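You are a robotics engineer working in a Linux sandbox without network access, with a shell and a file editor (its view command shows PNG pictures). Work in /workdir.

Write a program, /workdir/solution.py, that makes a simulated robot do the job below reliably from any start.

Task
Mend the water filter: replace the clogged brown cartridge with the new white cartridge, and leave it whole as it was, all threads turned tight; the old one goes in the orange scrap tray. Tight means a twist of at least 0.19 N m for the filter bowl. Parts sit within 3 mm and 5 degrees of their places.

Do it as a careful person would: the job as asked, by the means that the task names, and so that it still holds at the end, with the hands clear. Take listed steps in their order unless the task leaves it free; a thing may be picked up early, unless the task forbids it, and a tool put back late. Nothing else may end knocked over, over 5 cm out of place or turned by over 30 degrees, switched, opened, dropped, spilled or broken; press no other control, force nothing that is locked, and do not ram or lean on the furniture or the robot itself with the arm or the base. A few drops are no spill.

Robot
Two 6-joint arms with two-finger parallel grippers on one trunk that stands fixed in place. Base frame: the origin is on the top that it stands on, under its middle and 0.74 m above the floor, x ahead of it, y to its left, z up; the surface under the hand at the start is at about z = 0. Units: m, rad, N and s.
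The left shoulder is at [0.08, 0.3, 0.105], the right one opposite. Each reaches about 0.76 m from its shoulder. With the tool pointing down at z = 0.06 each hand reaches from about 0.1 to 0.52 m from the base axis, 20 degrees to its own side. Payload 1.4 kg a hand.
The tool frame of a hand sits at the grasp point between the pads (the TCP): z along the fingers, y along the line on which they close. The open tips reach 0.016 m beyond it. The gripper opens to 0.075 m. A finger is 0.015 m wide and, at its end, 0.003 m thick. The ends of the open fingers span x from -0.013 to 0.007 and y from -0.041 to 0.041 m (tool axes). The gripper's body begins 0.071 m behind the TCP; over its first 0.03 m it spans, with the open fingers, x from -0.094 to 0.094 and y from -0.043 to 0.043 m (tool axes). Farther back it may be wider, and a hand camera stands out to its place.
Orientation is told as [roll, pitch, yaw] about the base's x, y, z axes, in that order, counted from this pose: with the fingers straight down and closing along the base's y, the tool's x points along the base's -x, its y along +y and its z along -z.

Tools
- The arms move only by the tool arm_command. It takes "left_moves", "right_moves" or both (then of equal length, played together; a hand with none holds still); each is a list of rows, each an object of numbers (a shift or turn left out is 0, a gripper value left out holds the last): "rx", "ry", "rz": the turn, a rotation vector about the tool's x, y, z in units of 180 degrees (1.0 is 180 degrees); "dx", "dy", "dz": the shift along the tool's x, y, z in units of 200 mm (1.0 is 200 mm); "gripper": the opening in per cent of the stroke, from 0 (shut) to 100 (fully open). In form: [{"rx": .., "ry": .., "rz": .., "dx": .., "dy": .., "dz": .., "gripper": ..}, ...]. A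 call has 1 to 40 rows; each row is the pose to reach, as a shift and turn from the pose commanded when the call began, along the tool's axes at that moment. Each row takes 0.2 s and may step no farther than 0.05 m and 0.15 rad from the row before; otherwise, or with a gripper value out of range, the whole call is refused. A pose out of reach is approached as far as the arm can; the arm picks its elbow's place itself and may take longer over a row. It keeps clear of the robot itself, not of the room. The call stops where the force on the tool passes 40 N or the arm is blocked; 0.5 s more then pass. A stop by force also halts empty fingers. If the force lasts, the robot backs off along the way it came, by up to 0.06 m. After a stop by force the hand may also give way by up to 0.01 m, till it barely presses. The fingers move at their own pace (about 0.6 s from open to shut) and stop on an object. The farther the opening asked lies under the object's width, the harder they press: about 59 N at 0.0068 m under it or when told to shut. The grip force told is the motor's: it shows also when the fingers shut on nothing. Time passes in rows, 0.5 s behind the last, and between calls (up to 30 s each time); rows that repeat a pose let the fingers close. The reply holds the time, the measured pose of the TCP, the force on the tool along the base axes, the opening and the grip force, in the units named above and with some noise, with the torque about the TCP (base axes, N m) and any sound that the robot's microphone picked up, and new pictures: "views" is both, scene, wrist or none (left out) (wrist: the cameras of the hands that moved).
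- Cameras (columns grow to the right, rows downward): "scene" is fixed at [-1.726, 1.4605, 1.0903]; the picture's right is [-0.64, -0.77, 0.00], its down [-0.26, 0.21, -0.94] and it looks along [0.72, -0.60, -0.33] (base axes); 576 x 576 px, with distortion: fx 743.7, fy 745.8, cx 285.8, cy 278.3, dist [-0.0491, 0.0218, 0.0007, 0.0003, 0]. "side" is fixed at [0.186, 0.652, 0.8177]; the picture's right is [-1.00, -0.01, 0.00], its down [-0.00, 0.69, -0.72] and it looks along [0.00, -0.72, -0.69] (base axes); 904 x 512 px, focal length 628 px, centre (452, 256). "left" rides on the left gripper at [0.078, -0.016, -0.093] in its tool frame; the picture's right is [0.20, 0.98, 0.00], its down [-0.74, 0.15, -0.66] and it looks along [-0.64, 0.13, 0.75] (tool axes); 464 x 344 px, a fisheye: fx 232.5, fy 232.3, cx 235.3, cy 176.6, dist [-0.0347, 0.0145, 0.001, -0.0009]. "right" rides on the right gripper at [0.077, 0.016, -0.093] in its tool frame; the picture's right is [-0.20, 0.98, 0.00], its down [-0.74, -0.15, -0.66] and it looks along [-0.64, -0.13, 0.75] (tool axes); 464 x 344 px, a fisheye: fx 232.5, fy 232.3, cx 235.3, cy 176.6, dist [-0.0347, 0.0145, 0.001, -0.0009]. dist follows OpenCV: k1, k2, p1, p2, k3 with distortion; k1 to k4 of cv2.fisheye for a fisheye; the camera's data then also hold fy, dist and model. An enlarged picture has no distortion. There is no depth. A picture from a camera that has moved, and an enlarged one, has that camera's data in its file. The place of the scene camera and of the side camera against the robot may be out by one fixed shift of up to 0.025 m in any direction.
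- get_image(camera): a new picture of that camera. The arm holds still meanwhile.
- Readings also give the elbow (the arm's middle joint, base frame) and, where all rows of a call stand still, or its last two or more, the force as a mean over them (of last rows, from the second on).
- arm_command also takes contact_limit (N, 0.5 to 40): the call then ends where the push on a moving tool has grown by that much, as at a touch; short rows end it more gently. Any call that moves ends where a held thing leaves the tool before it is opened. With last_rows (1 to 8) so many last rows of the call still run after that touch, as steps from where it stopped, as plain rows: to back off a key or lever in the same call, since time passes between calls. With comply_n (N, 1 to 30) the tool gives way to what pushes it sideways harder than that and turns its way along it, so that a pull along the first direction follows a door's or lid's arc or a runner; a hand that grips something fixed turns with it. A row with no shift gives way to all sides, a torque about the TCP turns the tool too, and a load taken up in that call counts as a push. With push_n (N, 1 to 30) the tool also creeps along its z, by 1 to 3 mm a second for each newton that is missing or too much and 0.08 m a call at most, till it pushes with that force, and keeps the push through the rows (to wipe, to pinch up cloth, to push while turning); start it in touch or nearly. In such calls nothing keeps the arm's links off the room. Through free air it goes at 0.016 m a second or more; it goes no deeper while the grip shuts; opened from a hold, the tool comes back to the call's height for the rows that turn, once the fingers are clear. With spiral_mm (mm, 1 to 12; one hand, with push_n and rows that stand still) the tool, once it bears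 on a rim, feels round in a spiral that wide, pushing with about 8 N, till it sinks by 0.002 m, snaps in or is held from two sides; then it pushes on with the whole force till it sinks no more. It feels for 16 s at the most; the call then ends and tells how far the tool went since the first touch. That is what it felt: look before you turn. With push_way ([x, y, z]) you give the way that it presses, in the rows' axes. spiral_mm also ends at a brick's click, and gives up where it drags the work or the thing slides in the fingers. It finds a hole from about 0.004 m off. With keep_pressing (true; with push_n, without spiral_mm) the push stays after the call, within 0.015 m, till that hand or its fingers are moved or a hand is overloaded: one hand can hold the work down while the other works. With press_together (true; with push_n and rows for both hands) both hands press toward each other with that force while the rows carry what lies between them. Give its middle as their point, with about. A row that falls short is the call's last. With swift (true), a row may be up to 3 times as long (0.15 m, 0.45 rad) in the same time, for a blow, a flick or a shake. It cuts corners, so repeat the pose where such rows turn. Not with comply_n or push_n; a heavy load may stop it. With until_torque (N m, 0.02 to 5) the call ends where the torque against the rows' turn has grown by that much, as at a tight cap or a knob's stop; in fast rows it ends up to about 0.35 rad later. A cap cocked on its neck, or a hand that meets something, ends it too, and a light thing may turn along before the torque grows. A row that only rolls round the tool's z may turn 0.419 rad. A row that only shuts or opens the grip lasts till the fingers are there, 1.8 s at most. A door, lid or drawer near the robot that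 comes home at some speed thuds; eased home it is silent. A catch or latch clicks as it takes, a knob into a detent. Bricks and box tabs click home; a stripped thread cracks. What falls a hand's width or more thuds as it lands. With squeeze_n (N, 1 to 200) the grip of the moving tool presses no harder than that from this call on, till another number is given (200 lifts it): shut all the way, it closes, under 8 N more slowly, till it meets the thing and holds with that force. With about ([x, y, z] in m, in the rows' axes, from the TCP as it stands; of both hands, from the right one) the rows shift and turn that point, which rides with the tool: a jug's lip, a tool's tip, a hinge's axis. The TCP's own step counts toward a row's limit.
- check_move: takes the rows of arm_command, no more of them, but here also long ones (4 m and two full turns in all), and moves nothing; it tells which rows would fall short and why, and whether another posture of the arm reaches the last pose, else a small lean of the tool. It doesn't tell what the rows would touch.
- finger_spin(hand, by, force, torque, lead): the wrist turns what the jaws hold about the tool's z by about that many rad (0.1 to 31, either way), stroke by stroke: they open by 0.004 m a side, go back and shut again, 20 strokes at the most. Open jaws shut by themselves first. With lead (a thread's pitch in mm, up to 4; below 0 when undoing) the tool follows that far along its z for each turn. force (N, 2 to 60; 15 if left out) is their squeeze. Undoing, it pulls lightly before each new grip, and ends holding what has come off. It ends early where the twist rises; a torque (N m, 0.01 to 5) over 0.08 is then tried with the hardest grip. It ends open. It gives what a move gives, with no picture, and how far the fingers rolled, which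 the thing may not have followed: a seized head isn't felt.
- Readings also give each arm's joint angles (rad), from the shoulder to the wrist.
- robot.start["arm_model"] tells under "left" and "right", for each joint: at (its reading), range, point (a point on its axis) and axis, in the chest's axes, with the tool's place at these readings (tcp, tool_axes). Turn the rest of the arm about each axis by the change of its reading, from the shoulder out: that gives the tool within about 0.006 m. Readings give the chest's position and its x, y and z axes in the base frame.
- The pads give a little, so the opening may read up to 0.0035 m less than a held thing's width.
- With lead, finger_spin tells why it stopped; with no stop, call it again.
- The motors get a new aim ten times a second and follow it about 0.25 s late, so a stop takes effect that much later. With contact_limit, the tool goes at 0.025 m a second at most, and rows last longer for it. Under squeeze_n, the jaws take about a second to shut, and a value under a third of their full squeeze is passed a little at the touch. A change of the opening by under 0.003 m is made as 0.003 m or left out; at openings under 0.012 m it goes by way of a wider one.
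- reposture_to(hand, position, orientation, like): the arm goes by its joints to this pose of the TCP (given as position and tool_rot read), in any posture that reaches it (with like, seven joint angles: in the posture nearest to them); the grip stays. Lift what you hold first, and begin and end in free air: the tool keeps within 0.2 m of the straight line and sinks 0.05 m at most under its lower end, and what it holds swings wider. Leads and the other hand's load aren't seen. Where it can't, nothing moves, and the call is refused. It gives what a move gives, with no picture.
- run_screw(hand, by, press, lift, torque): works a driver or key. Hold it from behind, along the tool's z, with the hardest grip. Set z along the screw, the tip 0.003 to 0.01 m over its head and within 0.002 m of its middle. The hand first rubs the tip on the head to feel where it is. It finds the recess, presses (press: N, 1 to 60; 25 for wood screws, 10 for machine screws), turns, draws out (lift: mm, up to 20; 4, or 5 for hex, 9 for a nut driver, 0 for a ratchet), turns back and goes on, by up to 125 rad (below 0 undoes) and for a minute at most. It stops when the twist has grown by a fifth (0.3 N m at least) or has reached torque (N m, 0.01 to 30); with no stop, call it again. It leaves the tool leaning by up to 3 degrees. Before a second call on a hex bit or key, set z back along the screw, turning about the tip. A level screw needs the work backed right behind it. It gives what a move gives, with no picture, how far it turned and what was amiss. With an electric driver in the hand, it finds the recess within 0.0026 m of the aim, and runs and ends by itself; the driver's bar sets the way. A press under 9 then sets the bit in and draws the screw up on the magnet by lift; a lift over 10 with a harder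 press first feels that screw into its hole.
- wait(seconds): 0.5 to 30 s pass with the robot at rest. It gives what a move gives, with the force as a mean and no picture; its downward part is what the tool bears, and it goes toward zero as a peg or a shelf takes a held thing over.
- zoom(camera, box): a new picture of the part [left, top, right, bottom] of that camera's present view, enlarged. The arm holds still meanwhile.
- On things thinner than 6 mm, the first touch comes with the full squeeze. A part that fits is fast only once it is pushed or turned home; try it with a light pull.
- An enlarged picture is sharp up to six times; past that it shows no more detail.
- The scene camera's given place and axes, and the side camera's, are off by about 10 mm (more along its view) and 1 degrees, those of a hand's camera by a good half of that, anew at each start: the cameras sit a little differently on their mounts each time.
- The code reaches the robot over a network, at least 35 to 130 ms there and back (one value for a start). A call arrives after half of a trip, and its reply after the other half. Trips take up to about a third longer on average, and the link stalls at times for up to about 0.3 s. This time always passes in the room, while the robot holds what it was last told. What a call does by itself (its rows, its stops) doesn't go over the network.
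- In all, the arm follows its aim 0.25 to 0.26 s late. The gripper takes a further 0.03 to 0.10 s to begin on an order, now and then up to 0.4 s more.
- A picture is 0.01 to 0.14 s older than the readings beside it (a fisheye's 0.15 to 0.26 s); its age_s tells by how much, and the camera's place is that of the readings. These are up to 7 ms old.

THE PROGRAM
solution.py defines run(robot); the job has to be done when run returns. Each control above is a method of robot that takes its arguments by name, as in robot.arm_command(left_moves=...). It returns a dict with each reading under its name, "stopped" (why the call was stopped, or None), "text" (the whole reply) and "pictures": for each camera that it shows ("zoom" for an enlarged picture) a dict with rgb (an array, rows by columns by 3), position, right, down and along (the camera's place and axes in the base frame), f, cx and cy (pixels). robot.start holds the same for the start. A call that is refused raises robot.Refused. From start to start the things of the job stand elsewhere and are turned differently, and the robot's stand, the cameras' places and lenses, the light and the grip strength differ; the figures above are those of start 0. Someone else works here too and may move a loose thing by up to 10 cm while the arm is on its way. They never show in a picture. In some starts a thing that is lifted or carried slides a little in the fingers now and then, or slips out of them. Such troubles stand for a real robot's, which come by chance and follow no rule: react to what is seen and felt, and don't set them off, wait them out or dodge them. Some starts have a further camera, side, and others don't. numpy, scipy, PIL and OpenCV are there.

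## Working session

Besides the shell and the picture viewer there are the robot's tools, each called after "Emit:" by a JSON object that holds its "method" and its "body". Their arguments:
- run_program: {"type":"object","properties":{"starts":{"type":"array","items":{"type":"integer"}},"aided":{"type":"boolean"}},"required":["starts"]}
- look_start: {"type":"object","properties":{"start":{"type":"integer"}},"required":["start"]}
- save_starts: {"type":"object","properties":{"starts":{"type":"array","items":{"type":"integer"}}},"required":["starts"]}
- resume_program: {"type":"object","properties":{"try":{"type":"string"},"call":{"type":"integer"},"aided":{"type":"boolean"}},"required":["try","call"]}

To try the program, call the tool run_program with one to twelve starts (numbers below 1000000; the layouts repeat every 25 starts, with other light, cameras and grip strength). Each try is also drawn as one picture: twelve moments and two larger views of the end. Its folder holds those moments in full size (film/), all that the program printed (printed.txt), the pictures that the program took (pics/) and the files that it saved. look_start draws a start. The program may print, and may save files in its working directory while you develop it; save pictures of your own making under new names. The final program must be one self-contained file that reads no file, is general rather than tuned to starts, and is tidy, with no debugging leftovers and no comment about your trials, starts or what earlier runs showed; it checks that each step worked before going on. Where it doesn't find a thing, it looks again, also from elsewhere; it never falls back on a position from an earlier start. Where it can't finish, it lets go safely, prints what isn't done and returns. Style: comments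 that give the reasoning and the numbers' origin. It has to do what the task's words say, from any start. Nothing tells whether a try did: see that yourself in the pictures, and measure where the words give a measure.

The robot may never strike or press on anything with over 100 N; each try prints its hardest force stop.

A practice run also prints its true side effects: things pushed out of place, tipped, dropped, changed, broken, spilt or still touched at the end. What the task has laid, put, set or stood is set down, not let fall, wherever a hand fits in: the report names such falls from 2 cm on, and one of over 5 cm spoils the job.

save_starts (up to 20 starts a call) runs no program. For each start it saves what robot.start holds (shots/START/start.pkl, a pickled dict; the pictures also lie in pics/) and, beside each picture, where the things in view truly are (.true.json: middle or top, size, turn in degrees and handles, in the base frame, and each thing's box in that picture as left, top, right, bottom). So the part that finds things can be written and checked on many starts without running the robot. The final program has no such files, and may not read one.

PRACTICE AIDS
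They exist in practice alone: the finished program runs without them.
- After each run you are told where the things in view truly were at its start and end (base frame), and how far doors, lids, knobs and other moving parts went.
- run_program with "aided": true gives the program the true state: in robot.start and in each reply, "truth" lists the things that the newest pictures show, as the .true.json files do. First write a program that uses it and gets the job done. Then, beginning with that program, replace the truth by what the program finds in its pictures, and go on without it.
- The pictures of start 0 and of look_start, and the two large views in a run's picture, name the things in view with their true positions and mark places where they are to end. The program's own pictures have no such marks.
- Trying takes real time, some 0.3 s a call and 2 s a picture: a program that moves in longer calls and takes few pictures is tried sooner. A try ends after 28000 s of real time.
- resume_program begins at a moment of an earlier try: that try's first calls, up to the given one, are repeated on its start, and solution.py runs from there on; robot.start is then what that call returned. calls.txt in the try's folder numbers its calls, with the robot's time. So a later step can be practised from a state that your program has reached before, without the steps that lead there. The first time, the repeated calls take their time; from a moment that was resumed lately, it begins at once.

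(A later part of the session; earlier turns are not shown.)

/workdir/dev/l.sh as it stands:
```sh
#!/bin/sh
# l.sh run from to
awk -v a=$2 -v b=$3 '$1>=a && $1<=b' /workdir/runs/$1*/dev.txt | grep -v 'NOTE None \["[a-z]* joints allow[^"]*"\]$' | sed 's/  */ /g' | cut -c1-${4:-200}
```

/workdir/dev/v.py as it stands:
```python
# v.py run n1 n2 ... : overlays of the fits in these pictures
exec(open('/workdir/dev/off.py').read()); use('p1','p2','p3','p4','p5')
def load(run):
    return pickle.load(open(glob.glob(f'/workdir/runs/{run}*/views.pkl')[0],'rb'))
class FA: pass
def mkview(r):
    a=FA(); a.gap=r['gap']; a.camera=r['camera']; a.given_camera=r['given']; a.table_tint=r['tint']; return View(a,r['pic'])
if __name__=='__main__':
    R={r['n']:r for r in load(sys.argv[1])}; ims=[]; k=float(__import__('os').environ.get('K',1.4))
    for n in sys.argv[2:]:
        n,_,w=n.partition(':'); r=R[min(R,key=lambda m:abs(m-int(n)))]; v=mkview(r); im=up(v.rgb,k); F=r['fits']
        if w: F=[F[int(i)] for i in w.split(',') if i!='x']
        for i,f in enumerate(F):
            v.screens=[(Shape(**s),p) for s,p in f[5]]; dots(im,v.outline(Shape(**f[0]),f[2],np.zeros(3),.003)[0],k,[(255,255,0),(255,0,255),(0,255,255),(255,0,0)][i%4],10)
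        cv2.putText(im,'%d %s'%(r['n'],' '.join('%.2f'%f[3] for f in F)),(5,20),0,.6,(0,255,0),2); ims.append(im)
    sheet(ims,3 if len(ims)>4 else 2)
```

View /workdir/pics/m.png

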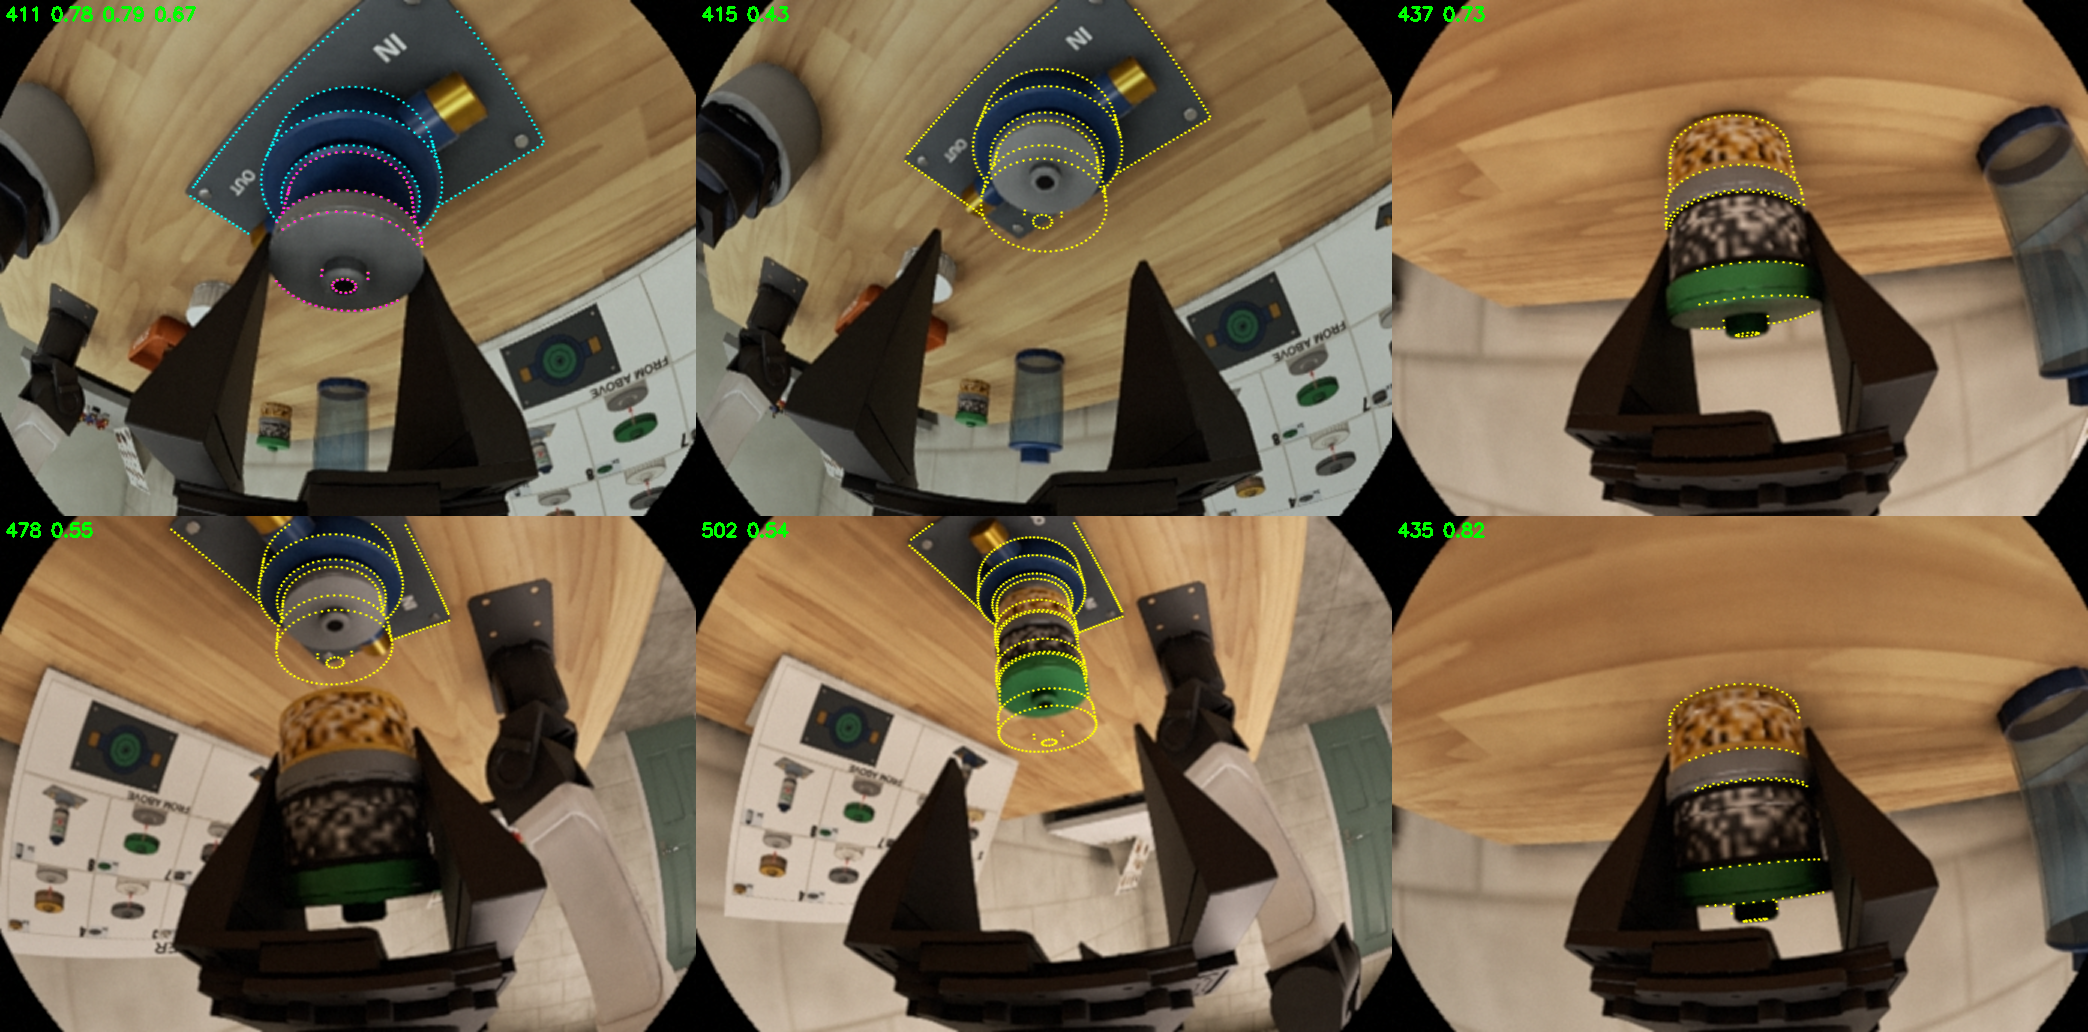

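```bash
cd /workdir && sh dev/l.sh 031_start74 335 402 180 | grep -v "measure_load" | head -130
```

```text
 336 437.7 . l n23 p [321.8 448.5 332.0] aim-p [-2.0 1.5 -2.0] [0.7 1.0 -0.2] F [-0.8 -1. -3.1] T [-20.0 -60.0 10.0] gap 53.4 Y-69/73
 338 442.3 . r n19 p [226.9 -191.0 85.9] aim-p [-3.8 -0.0 -0.2] [0.4 0.8 -0.2] F [-2.4 -0.7 -1. ] T [-10.0 -50.0 0.0] gap 50.7 Y-69/73
 339 442.3 LOOK r tray(208 -185 14 t0) whit(188 -45 16 t0) resi(413 -280 16 t0) mesh(413 -280 34 t0) carb(413 -280 51 t0) top (413 -280 69 t0) bowl(400 -111 73 t0 y-69) brow(224 -1
 339 442.3 fit 0.87 L0.36 at [213.0 -194.5 -7.5] moved [-9.5 -3.4 -7.5] lean [0.1 2.2] <- find
 340 443.6 . r n3 p [211.9 -191.1 79.0] aim-p [-1.5 -2.1 -0.7] [-0.7 0.1 -0.2] F [2. 1. 0.5] T [10.0 50.0 20.0] gap 50.7 Y-69/73
 341 443.6 LOOK r tray(208 -185 14 t0) whit(188 -45 16 t0) resi(413 -280 16 t0) mesh(413 -280 34 t0) carb(413 -280 51 t0) brow(209 -187 66 t178) top (413 -280 69 t0) bowl(400 -111 
 341 443.6 fit 0.88 L0.32 at [215.4 -194.0 -7.6] moved [2.3 0.5 -0.1] lean [-0.0 2.3] <- follow
 342 445.3 . r n5 p [214.1 -191.8 42.6] aim-p [1.8 -1.4 -0.8] [-0.2 -0.4 -0.2] F [ 0.2 -0.8 2.8] T [10.0 80.0 30.0] gap 50.7 Y-69/73
 343 445.3 LOOK r tray(208 -185 14 t0) whit(188 -45 16 t0) resi(413 -280 16 t0) brow(211 -188 30 t178) mesh(413 -280 34 t0) carb(413 -280 51 t0) top (413 -280 69 t0) bowl(400 -111 
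 343 445.3 fit 0.83 L0.31 at [217.3 -190.1 -5.0] moved [1.9 3.9 2.6] lean [-0.5 2.3] <- follow
 343 445.3 > lower right 0.0300
 344 446.2 . r n1 p [213.5 -192.3 40.0] aim-p [2.4 -0.9 -0.7] [-0.1 -0.5 -0.2] F [-0.2 0.6 1. ] T [10.0 50.0 60.0] gap 50.7 Y-69/73
 345 446.9 . r n1 p [213.7 -192.1 37.7] aim-p [2.2 -1.1 -0.9] [-0.1 -0.4 -0.2] F [ 0.6 -0.7 1.2] T [0.0 50.0 10.0] gap 50.7 Y-69/73
 346 447.7 . r n1 p [213.1 -192.5 34.1] aim-p [2.8 -0.7 0.2] [-0.1 -0.5 -0.2] F [ 0.6 -0.3 1.3] T [0.0 80.0 50.0] gap 50.7 Y-69/73
 347 448.4 . r n1 p [213.8 -192.2 32.8] aim-p [2.1 -1.0 -1.0] [-0.1 -0.4 -0.2] F [-0.7 0.5 0.9] T [-20.0 40.0 30.0] gap 50.7 Y-69/73
 348 449.2 . r n1 p [214.2 -192.4 32.3] aim-p [1.7 -0.8 -3.0] [-0.2 -0.4 -0.0] F [ 0.2 1.4 12.2] T [20.0 10.0 40.0] gap 50.7 Y-69/73
 348 449.2 < lower 0.0110
 348 449.2 > withdraw right 0.0660
 349 449.9 . r n1 p [213.7 -191.3 32.4] aim-p [0.5 -1.1 -0.1] [0.0 -0.2 -0.3] F [-0.1 -0.9 5.8] T [30.0 -90.0 0.0] gap 50.7 Y-69/73
 350 450.9 . r n1 g88 200 p [213.9 -191.9 32.0] aim-p [0.3 -0.5 0.3] [0.2 -0.2 -0.0] F [-1.5 -1.1 0.8] T [-10.0 10.0 20.0] gap 65.6
 351 453.0 . r n8 p [203.3 -192.3 91.9] aim-p [-0.8 -2.1 0.6] [-0.5 -0.2 -0.1] F [ 1. -0.7 -2.7] T [50.0 -60.0 60.0] gap 65.6
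 351 453.0 > recover
 351 453.0 STEP ['bas', 'whi', 'bow', 'res+upp+car+str'] ['low', None]
 351 453.0 > stack left white cartridge -1.2138
 353 457.3 . r n18 p [316.3 -449.1 329.2] aim-p [3.5 -0.9 0.8] [-0.3 -0.3 0.8] F [-2. 1.7 -3.9] T [20.0 10.0 -30.0] gap 65.6
 355 464.2 . l n31 p [189.0 -53.0 90.9] aim-p [0.5 3.7 -4.3] [1.0 -0.1 0.6] F [-0.6 2.2 -0.5] T [-70.0 30.0 -60.0] gap 53.4
 356 464.2 fit 0.89 L0.27 at [193.5 -42.7 2.5] moved [2.9 7.3 2.5] lean [0.0 0.4] <- find
 356 464.2 > centre left white cartridge 0.0700 0.0030
 357 465.5 . l n3 p [193.3 -39.7 87.8] aim-p [0.4 1.6 1.5] [0.1 -0.1 -0.5] F [ 0.8 -4.2 0.7] T [-70.0 10.0 40.0] gap 53.4
 358 465.5 fit 0.88 L0.23 at [192.5 -42.6 4.0] moved [-1.0 0.1 1.5] lean [0.1 0.6] <- follow
 358 465.5 > centre left white cartridge 0.0370 0.0010
 359 467.2 . l n5 p [191.2 -39.9 58.0] aim-p [1.7 -2.6 -1.8] [-0.3 -0.6 -0.2] F [0.5 1.7 1.5] T [40.0 50.0 -10.0] gap 53.4
 360 467.2 fit 0.93 L0.16 at [190.4 -44.6 5.2] moved [-2.1 -2.0 1.3] lean [0.1 0.6] <- follow
 361 468.3 . l n2 p [190.3 -42.8 58.5] aim-p [-1.0 0.8 -0.5] [0.4 -0.1 0.5] F [-1.8 4.2 -0.4] T [-70.0 20.0 -40.0] gap 53.4
 362 468.3 fit 0.93 L0.17 at [189.9 -42.8 6.1] moved [-0.5 1.8 0.8] lean [0.1 0.5] <- follow
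 363 470.5 . l n8 p [187.8 -39.4 50.2] aim-p [1.6 -4.0 -5.5] [-0.8 -0.5 0.5] F [ 0.7 -1.7 12.6] T [-100.0 0.0 0.0] gap 53.4
 363 470.5 > press left 
 364 471.8 . l n1 g0 200 p [187.7 -39.5 50.1] aim-p [1.7 -3.9 -5.4] [-0.7 -0.5 0.5] F [ 0.4 -2. 12.9] T [-100.0 0.0 -60.0] gap 53.0
 365 472.5 . l n1 p [188.3 -39.2 49.9] aim-p [1.1 -4.2 -6.7] [-0.7 -0.5 0.5] F [-0.1 0.1 13.9] T [-120.0 -20.0 -50.0] gap 53.0
 366 473.3 . l n1 p [188.1 -39.4 49.7] aim-p [1.3 -4.0 -8.0] [-0.6 -0.5 0.5] F [ 0.5 -1.3 17.5] T [-140.0 60.0 -30.0] gap 53.0
 367 474.0 . l n1 p [188.0 -39.3 49.3] aim-p [1.4 -4.1 -9.1] [-0.3 -0.4 0.4] F [-0.2 0.7 19.8] T [-190.0 30.0 -10.0] gap 53.0
 368 474.8 . l n1 p [188.7 -39.1 48.8] aim-p [0.7 -4.3 -10.1] [-0.3 -0.4 0.4] F [-1.4 1.4 22.4] T [-190.0 70.0 -40.0] gap 53.0
 369 475.5 . l n1 p [188.2 -39.3 48.6] aim-p [1.2 -4.2 -11.4] [-0.5 -0.4 0.4] F [-0.7 2. 24.7] T [-160.0 30.0 -30.0] gap 53.0
 370 476.3 . l n1 p [188.0 -38.3 47.8] aim-p [1.4 -5.2 -12.1] [-0.5 -0.4 0.4] F [-1.9 2.1 26. ] T [-210.0 10.0 -40.0] gap 53.0
 371 477.0 . l n1 p [187.5 -37.5 46.3] aim-p [1.9 -6.0 -12.1] [-0.6 -0.5 0.5] F [-1.1 2.7 26.8] T [-250.0 20.0 -20.0] gap 53.0
 372 477.8 . l n1 p [188.2 -37.9 44.9] aim-p [1.2 -5.6 -12.2] [-0.6 -0.5 0.3] F [-2.2 1.6 26. ] T [-70.0 -210.0 -30.0] gap 53.4
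 373 478.5 . l n1 p [188.3 -37.4 43.4] aim-p [1.1 -6.1 -12.2] [-0.7 -0.5 0.3] F [-1.6 1.8 25.4] T [90.0 -30.0 40.0] gap 53.0
 374 479.3 . l n1 p [187.3 -36.5 42.0] aim-p [2.0 -7.0 -12.3] [-1.0 -0.5 0.4] F [-1.2 1.6 28.3] T [0.0 -20.0 -20.0] gap 53.0
 375 480.0 . l n1 p [186.9 -36.5 40.6] aim-p [2.4 -7.0 -12.4] [-1.0 -0.5 0.4] F [-0.8 0.6 28.1] T [0.0 40.0 -20.0] gap 53.0
 376 480.8 . l n1 p [187.5 -36.0 39.7] aim-p [1.8 -7.5 -13.0] [-1.0 -0.5 0.4] F [-1.9 2.5 31.2] T [-60.0 -20.0 0.0] gap 53.0
 377 481.5 . l n1 p [188.9 -38.0 45.9] aim-p [-1.4 2.0 -6.2] [1.2 0.3 -0.0] F [-0.9 -1.6 13.6] T [-30.0 -50.0 10.0] gap 53.0
 377 481.5 OFFSET [-0.3 4.0 -1.8]
 377 481.5 > withdraw left
 378 482.2 . l n1 p [189.0 -38.5 47.0] aim-p [-0.1 0.5 -1.1] [0.3 0.1 -0.1] F [ 0.5 -4.6 5.8] T [120.0 40.0 20.0] gap 53.0
 379 483.6 . l n1 g100 200 p [188.7 -38.9 47.4] aim-p [0.2 0.9 -1.5] [0.3 0.1 0.1] F [-0.2 -0.5 -0.9] T [-10.0 -10.0 -20.0] gap 75.1
 380 485.4 . l n6 p [186.4 -30.5 84.9] aim-p [-1.8 0.6 3.4] [0.1 0.0 0.3] F [-0.1 0. -2.1] T [-20.0 30.0 -80.0] gap 75.1
 381 485.4 fit 0.76 L0.37 at [191.0 -41.7 9.7] moved [-2.5 0.1 9.7] lean [-5.3 10.0] <- find
 381 485.4 ! TROUBLE the white cartridge stands 0.032 m from where it was seen
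 381 485.4 > recover
 381 485.4 STEP ['bas', 'whi+low', 'bow', 'res+upp+car+str'] [None, None]
 381 485.4 > take white cartridge whi+low left h0.033/t10 -1.2153
 382 486.3 . l n1 g100 200 p [186.0 -29.8 85.7] aim-p [-1.4 -0.1 2.6] [-0.1 -0.0 0.2] F [ 0.2 1.2 -2.4] T [-50.0 -20.0 -20.0] gap 75.1
 384 487.5 . l n3 p [175.9 -5.9 83.9] aim-p [-1.6 -2.0 0.2] [-0.9 0.3 -0.1] F [ 1.3 -3.9 1.1] T [60.0 -10.0 10.0] gap 75.1
 385 487.5 fit 0.75 L0.38 at [189.6 -43.9 9.4] moved [12.6 -29.0 9.4] lean [-4.9 10.5] <- find
 385 487.5 > close_in left white cartridge 0.0416
 386 489.4 . l n6 p [179.6 -19.8 90.1] aim-p [1.1 -3.7 1.1] [-0.8 -0.4 0.5] F [ 2.7 -3.3 0. ] T [40.0 80.0 -20.0] gap 75.1
 387 489.4 fit 0.72 L0.37 at [190.6 -45.2 9.4] moved [1.1 -1.3 0.1] lean [-5.2 10.9] <- follow
 388 490.8 . l n4 p [184.0 -29.0 69.5] aim-p [1.3 -2.8 -0.4] [-0.1 -0.3 0.1] F [-0.2 0.6 2. ] T [40.0 90.0 20.0] gap 75.1
 389 490.8 fit 0.75 L0.37 at [192.4 -45.3 8.4] moved [1.8 -0.1 -1.0] lean [-5.7 11.5] <- follow
 390 492.3 . l n4 p [189.3 -34.6 49.8] aim-p [1.3 -2.1 -1.0] [-0.1 -0.7 -0.2] F [-1. 0.1 1.1] T [70.0 80.0 -30.0] gap 75.1
 391 492.3 fit 0.75 L0.36 at [193.1 -45.9 7.8] moved [0.7 -0.6 -0.6] lean [-6.1 11.8] <- follow
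 392 493.3 . l n2 p [188.8 -36.0 47.8] aim-p [0.7 -2.6 2.9] [-0.7 -0.7 0.1] F [ 1.6 -3.9 0.3] T [60.0 40.0 -20.0] gap 75.1
 393 493.3 fit 0.79 L0.36 at [191.5 -46.6 8.1] moved [-1.6 -0.7 0.3] lean [-6.3 12.0] <- follow
 394 494.4 . l n2 p [187.4 -37.2 49.4] aim-p [0.7 -3.0 3.4] [-0.7 -0.5 0.7] F [ 2. -2. -0.1] T [40.0 70.0 -10.0] gap 75.1
 395 494.4 fit 0.81 L0.36 at [191.0 -46.1 8.6] moved [-0.5 0.5 0.4] lean [-6.3 11.9] <- follow
 396 496.2 . l n1 g0 30 p [186.9 -37.5 49.6] aim-p [1.2 -2.7 3.2] [-0.7 -0.2 0.7] F [0.8 0.1 0.3] T [20.0 50.0 -70.0] gap 53.4
 397 496.2 fit 0.69 L0.30 at [191.3 -45.8 8.7] moved [0.2 0.3 0.2] lean [-6.6 11.7] <- follow
 398 498.6 . l n9 p [183.5 -32.1 78.4] aim-p [-0.7 1.6 2.0] [0.1 0.2 0.8] F [ 1.1 0. -3.1] T [-60.0 10.0 -60.0] gap 53.4
 399 498.6 > parting white cartridge 
 399 498.6 fit 0.73 L0.30 at [188.5 -40.5 37.8] moved [0.3 -0.1 -0.2] lean [-7.0 11.6] <- evidence
 399 498.6 fit 0.82 L0.21 at [185.6 -35.9 61.9] moved [0.3 -0.6 -0.3] lean [-7.0 11.9] <- evidence
 399 498.6 fit 0.37 L0.37 at [191.6 -44.4 8.5] moved [0.3 1.4 -0.2] lean [-6.5 11.6] <- evidence
 399 498.6 fit 0.73 L0.30 at [188.5 -40.5 37.8] moved [0.3 -0.1 -0.2] lean [-7.0 11.6] <- evidence
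 399 498.6 < parting white cartridge
 400 500.0 . l n3 p [181.5 -28.8 93.5] aim-p [-0.6 1.4 1.5] [0.3 0.1 0.7] F [ 1.3 -0.1 -2.8] T [-20.0 0.0 -60.0] gap 53.4
 400 500.0 > recover
 400 500.0 STEP ['bas', 'bow', 'res+upp+car+str'] ['whi+low', None]
 400 500.0 > stack left filter -1.0066
 402 503.1 . l n12 p [159.8 138.2 128.5] aim-p [-0.6 2.2 -0.6] [0.5 0.2 0.9] F [ 0.5 -0.9 2.4] T [-80.0 0.0 -50.0] gap 53.4
```

```bash
cd /workdir && K=1.5 python3 dev/v.py 031_start74 358 362 381 397 399:0 399:x
```

```text
(no output)
```

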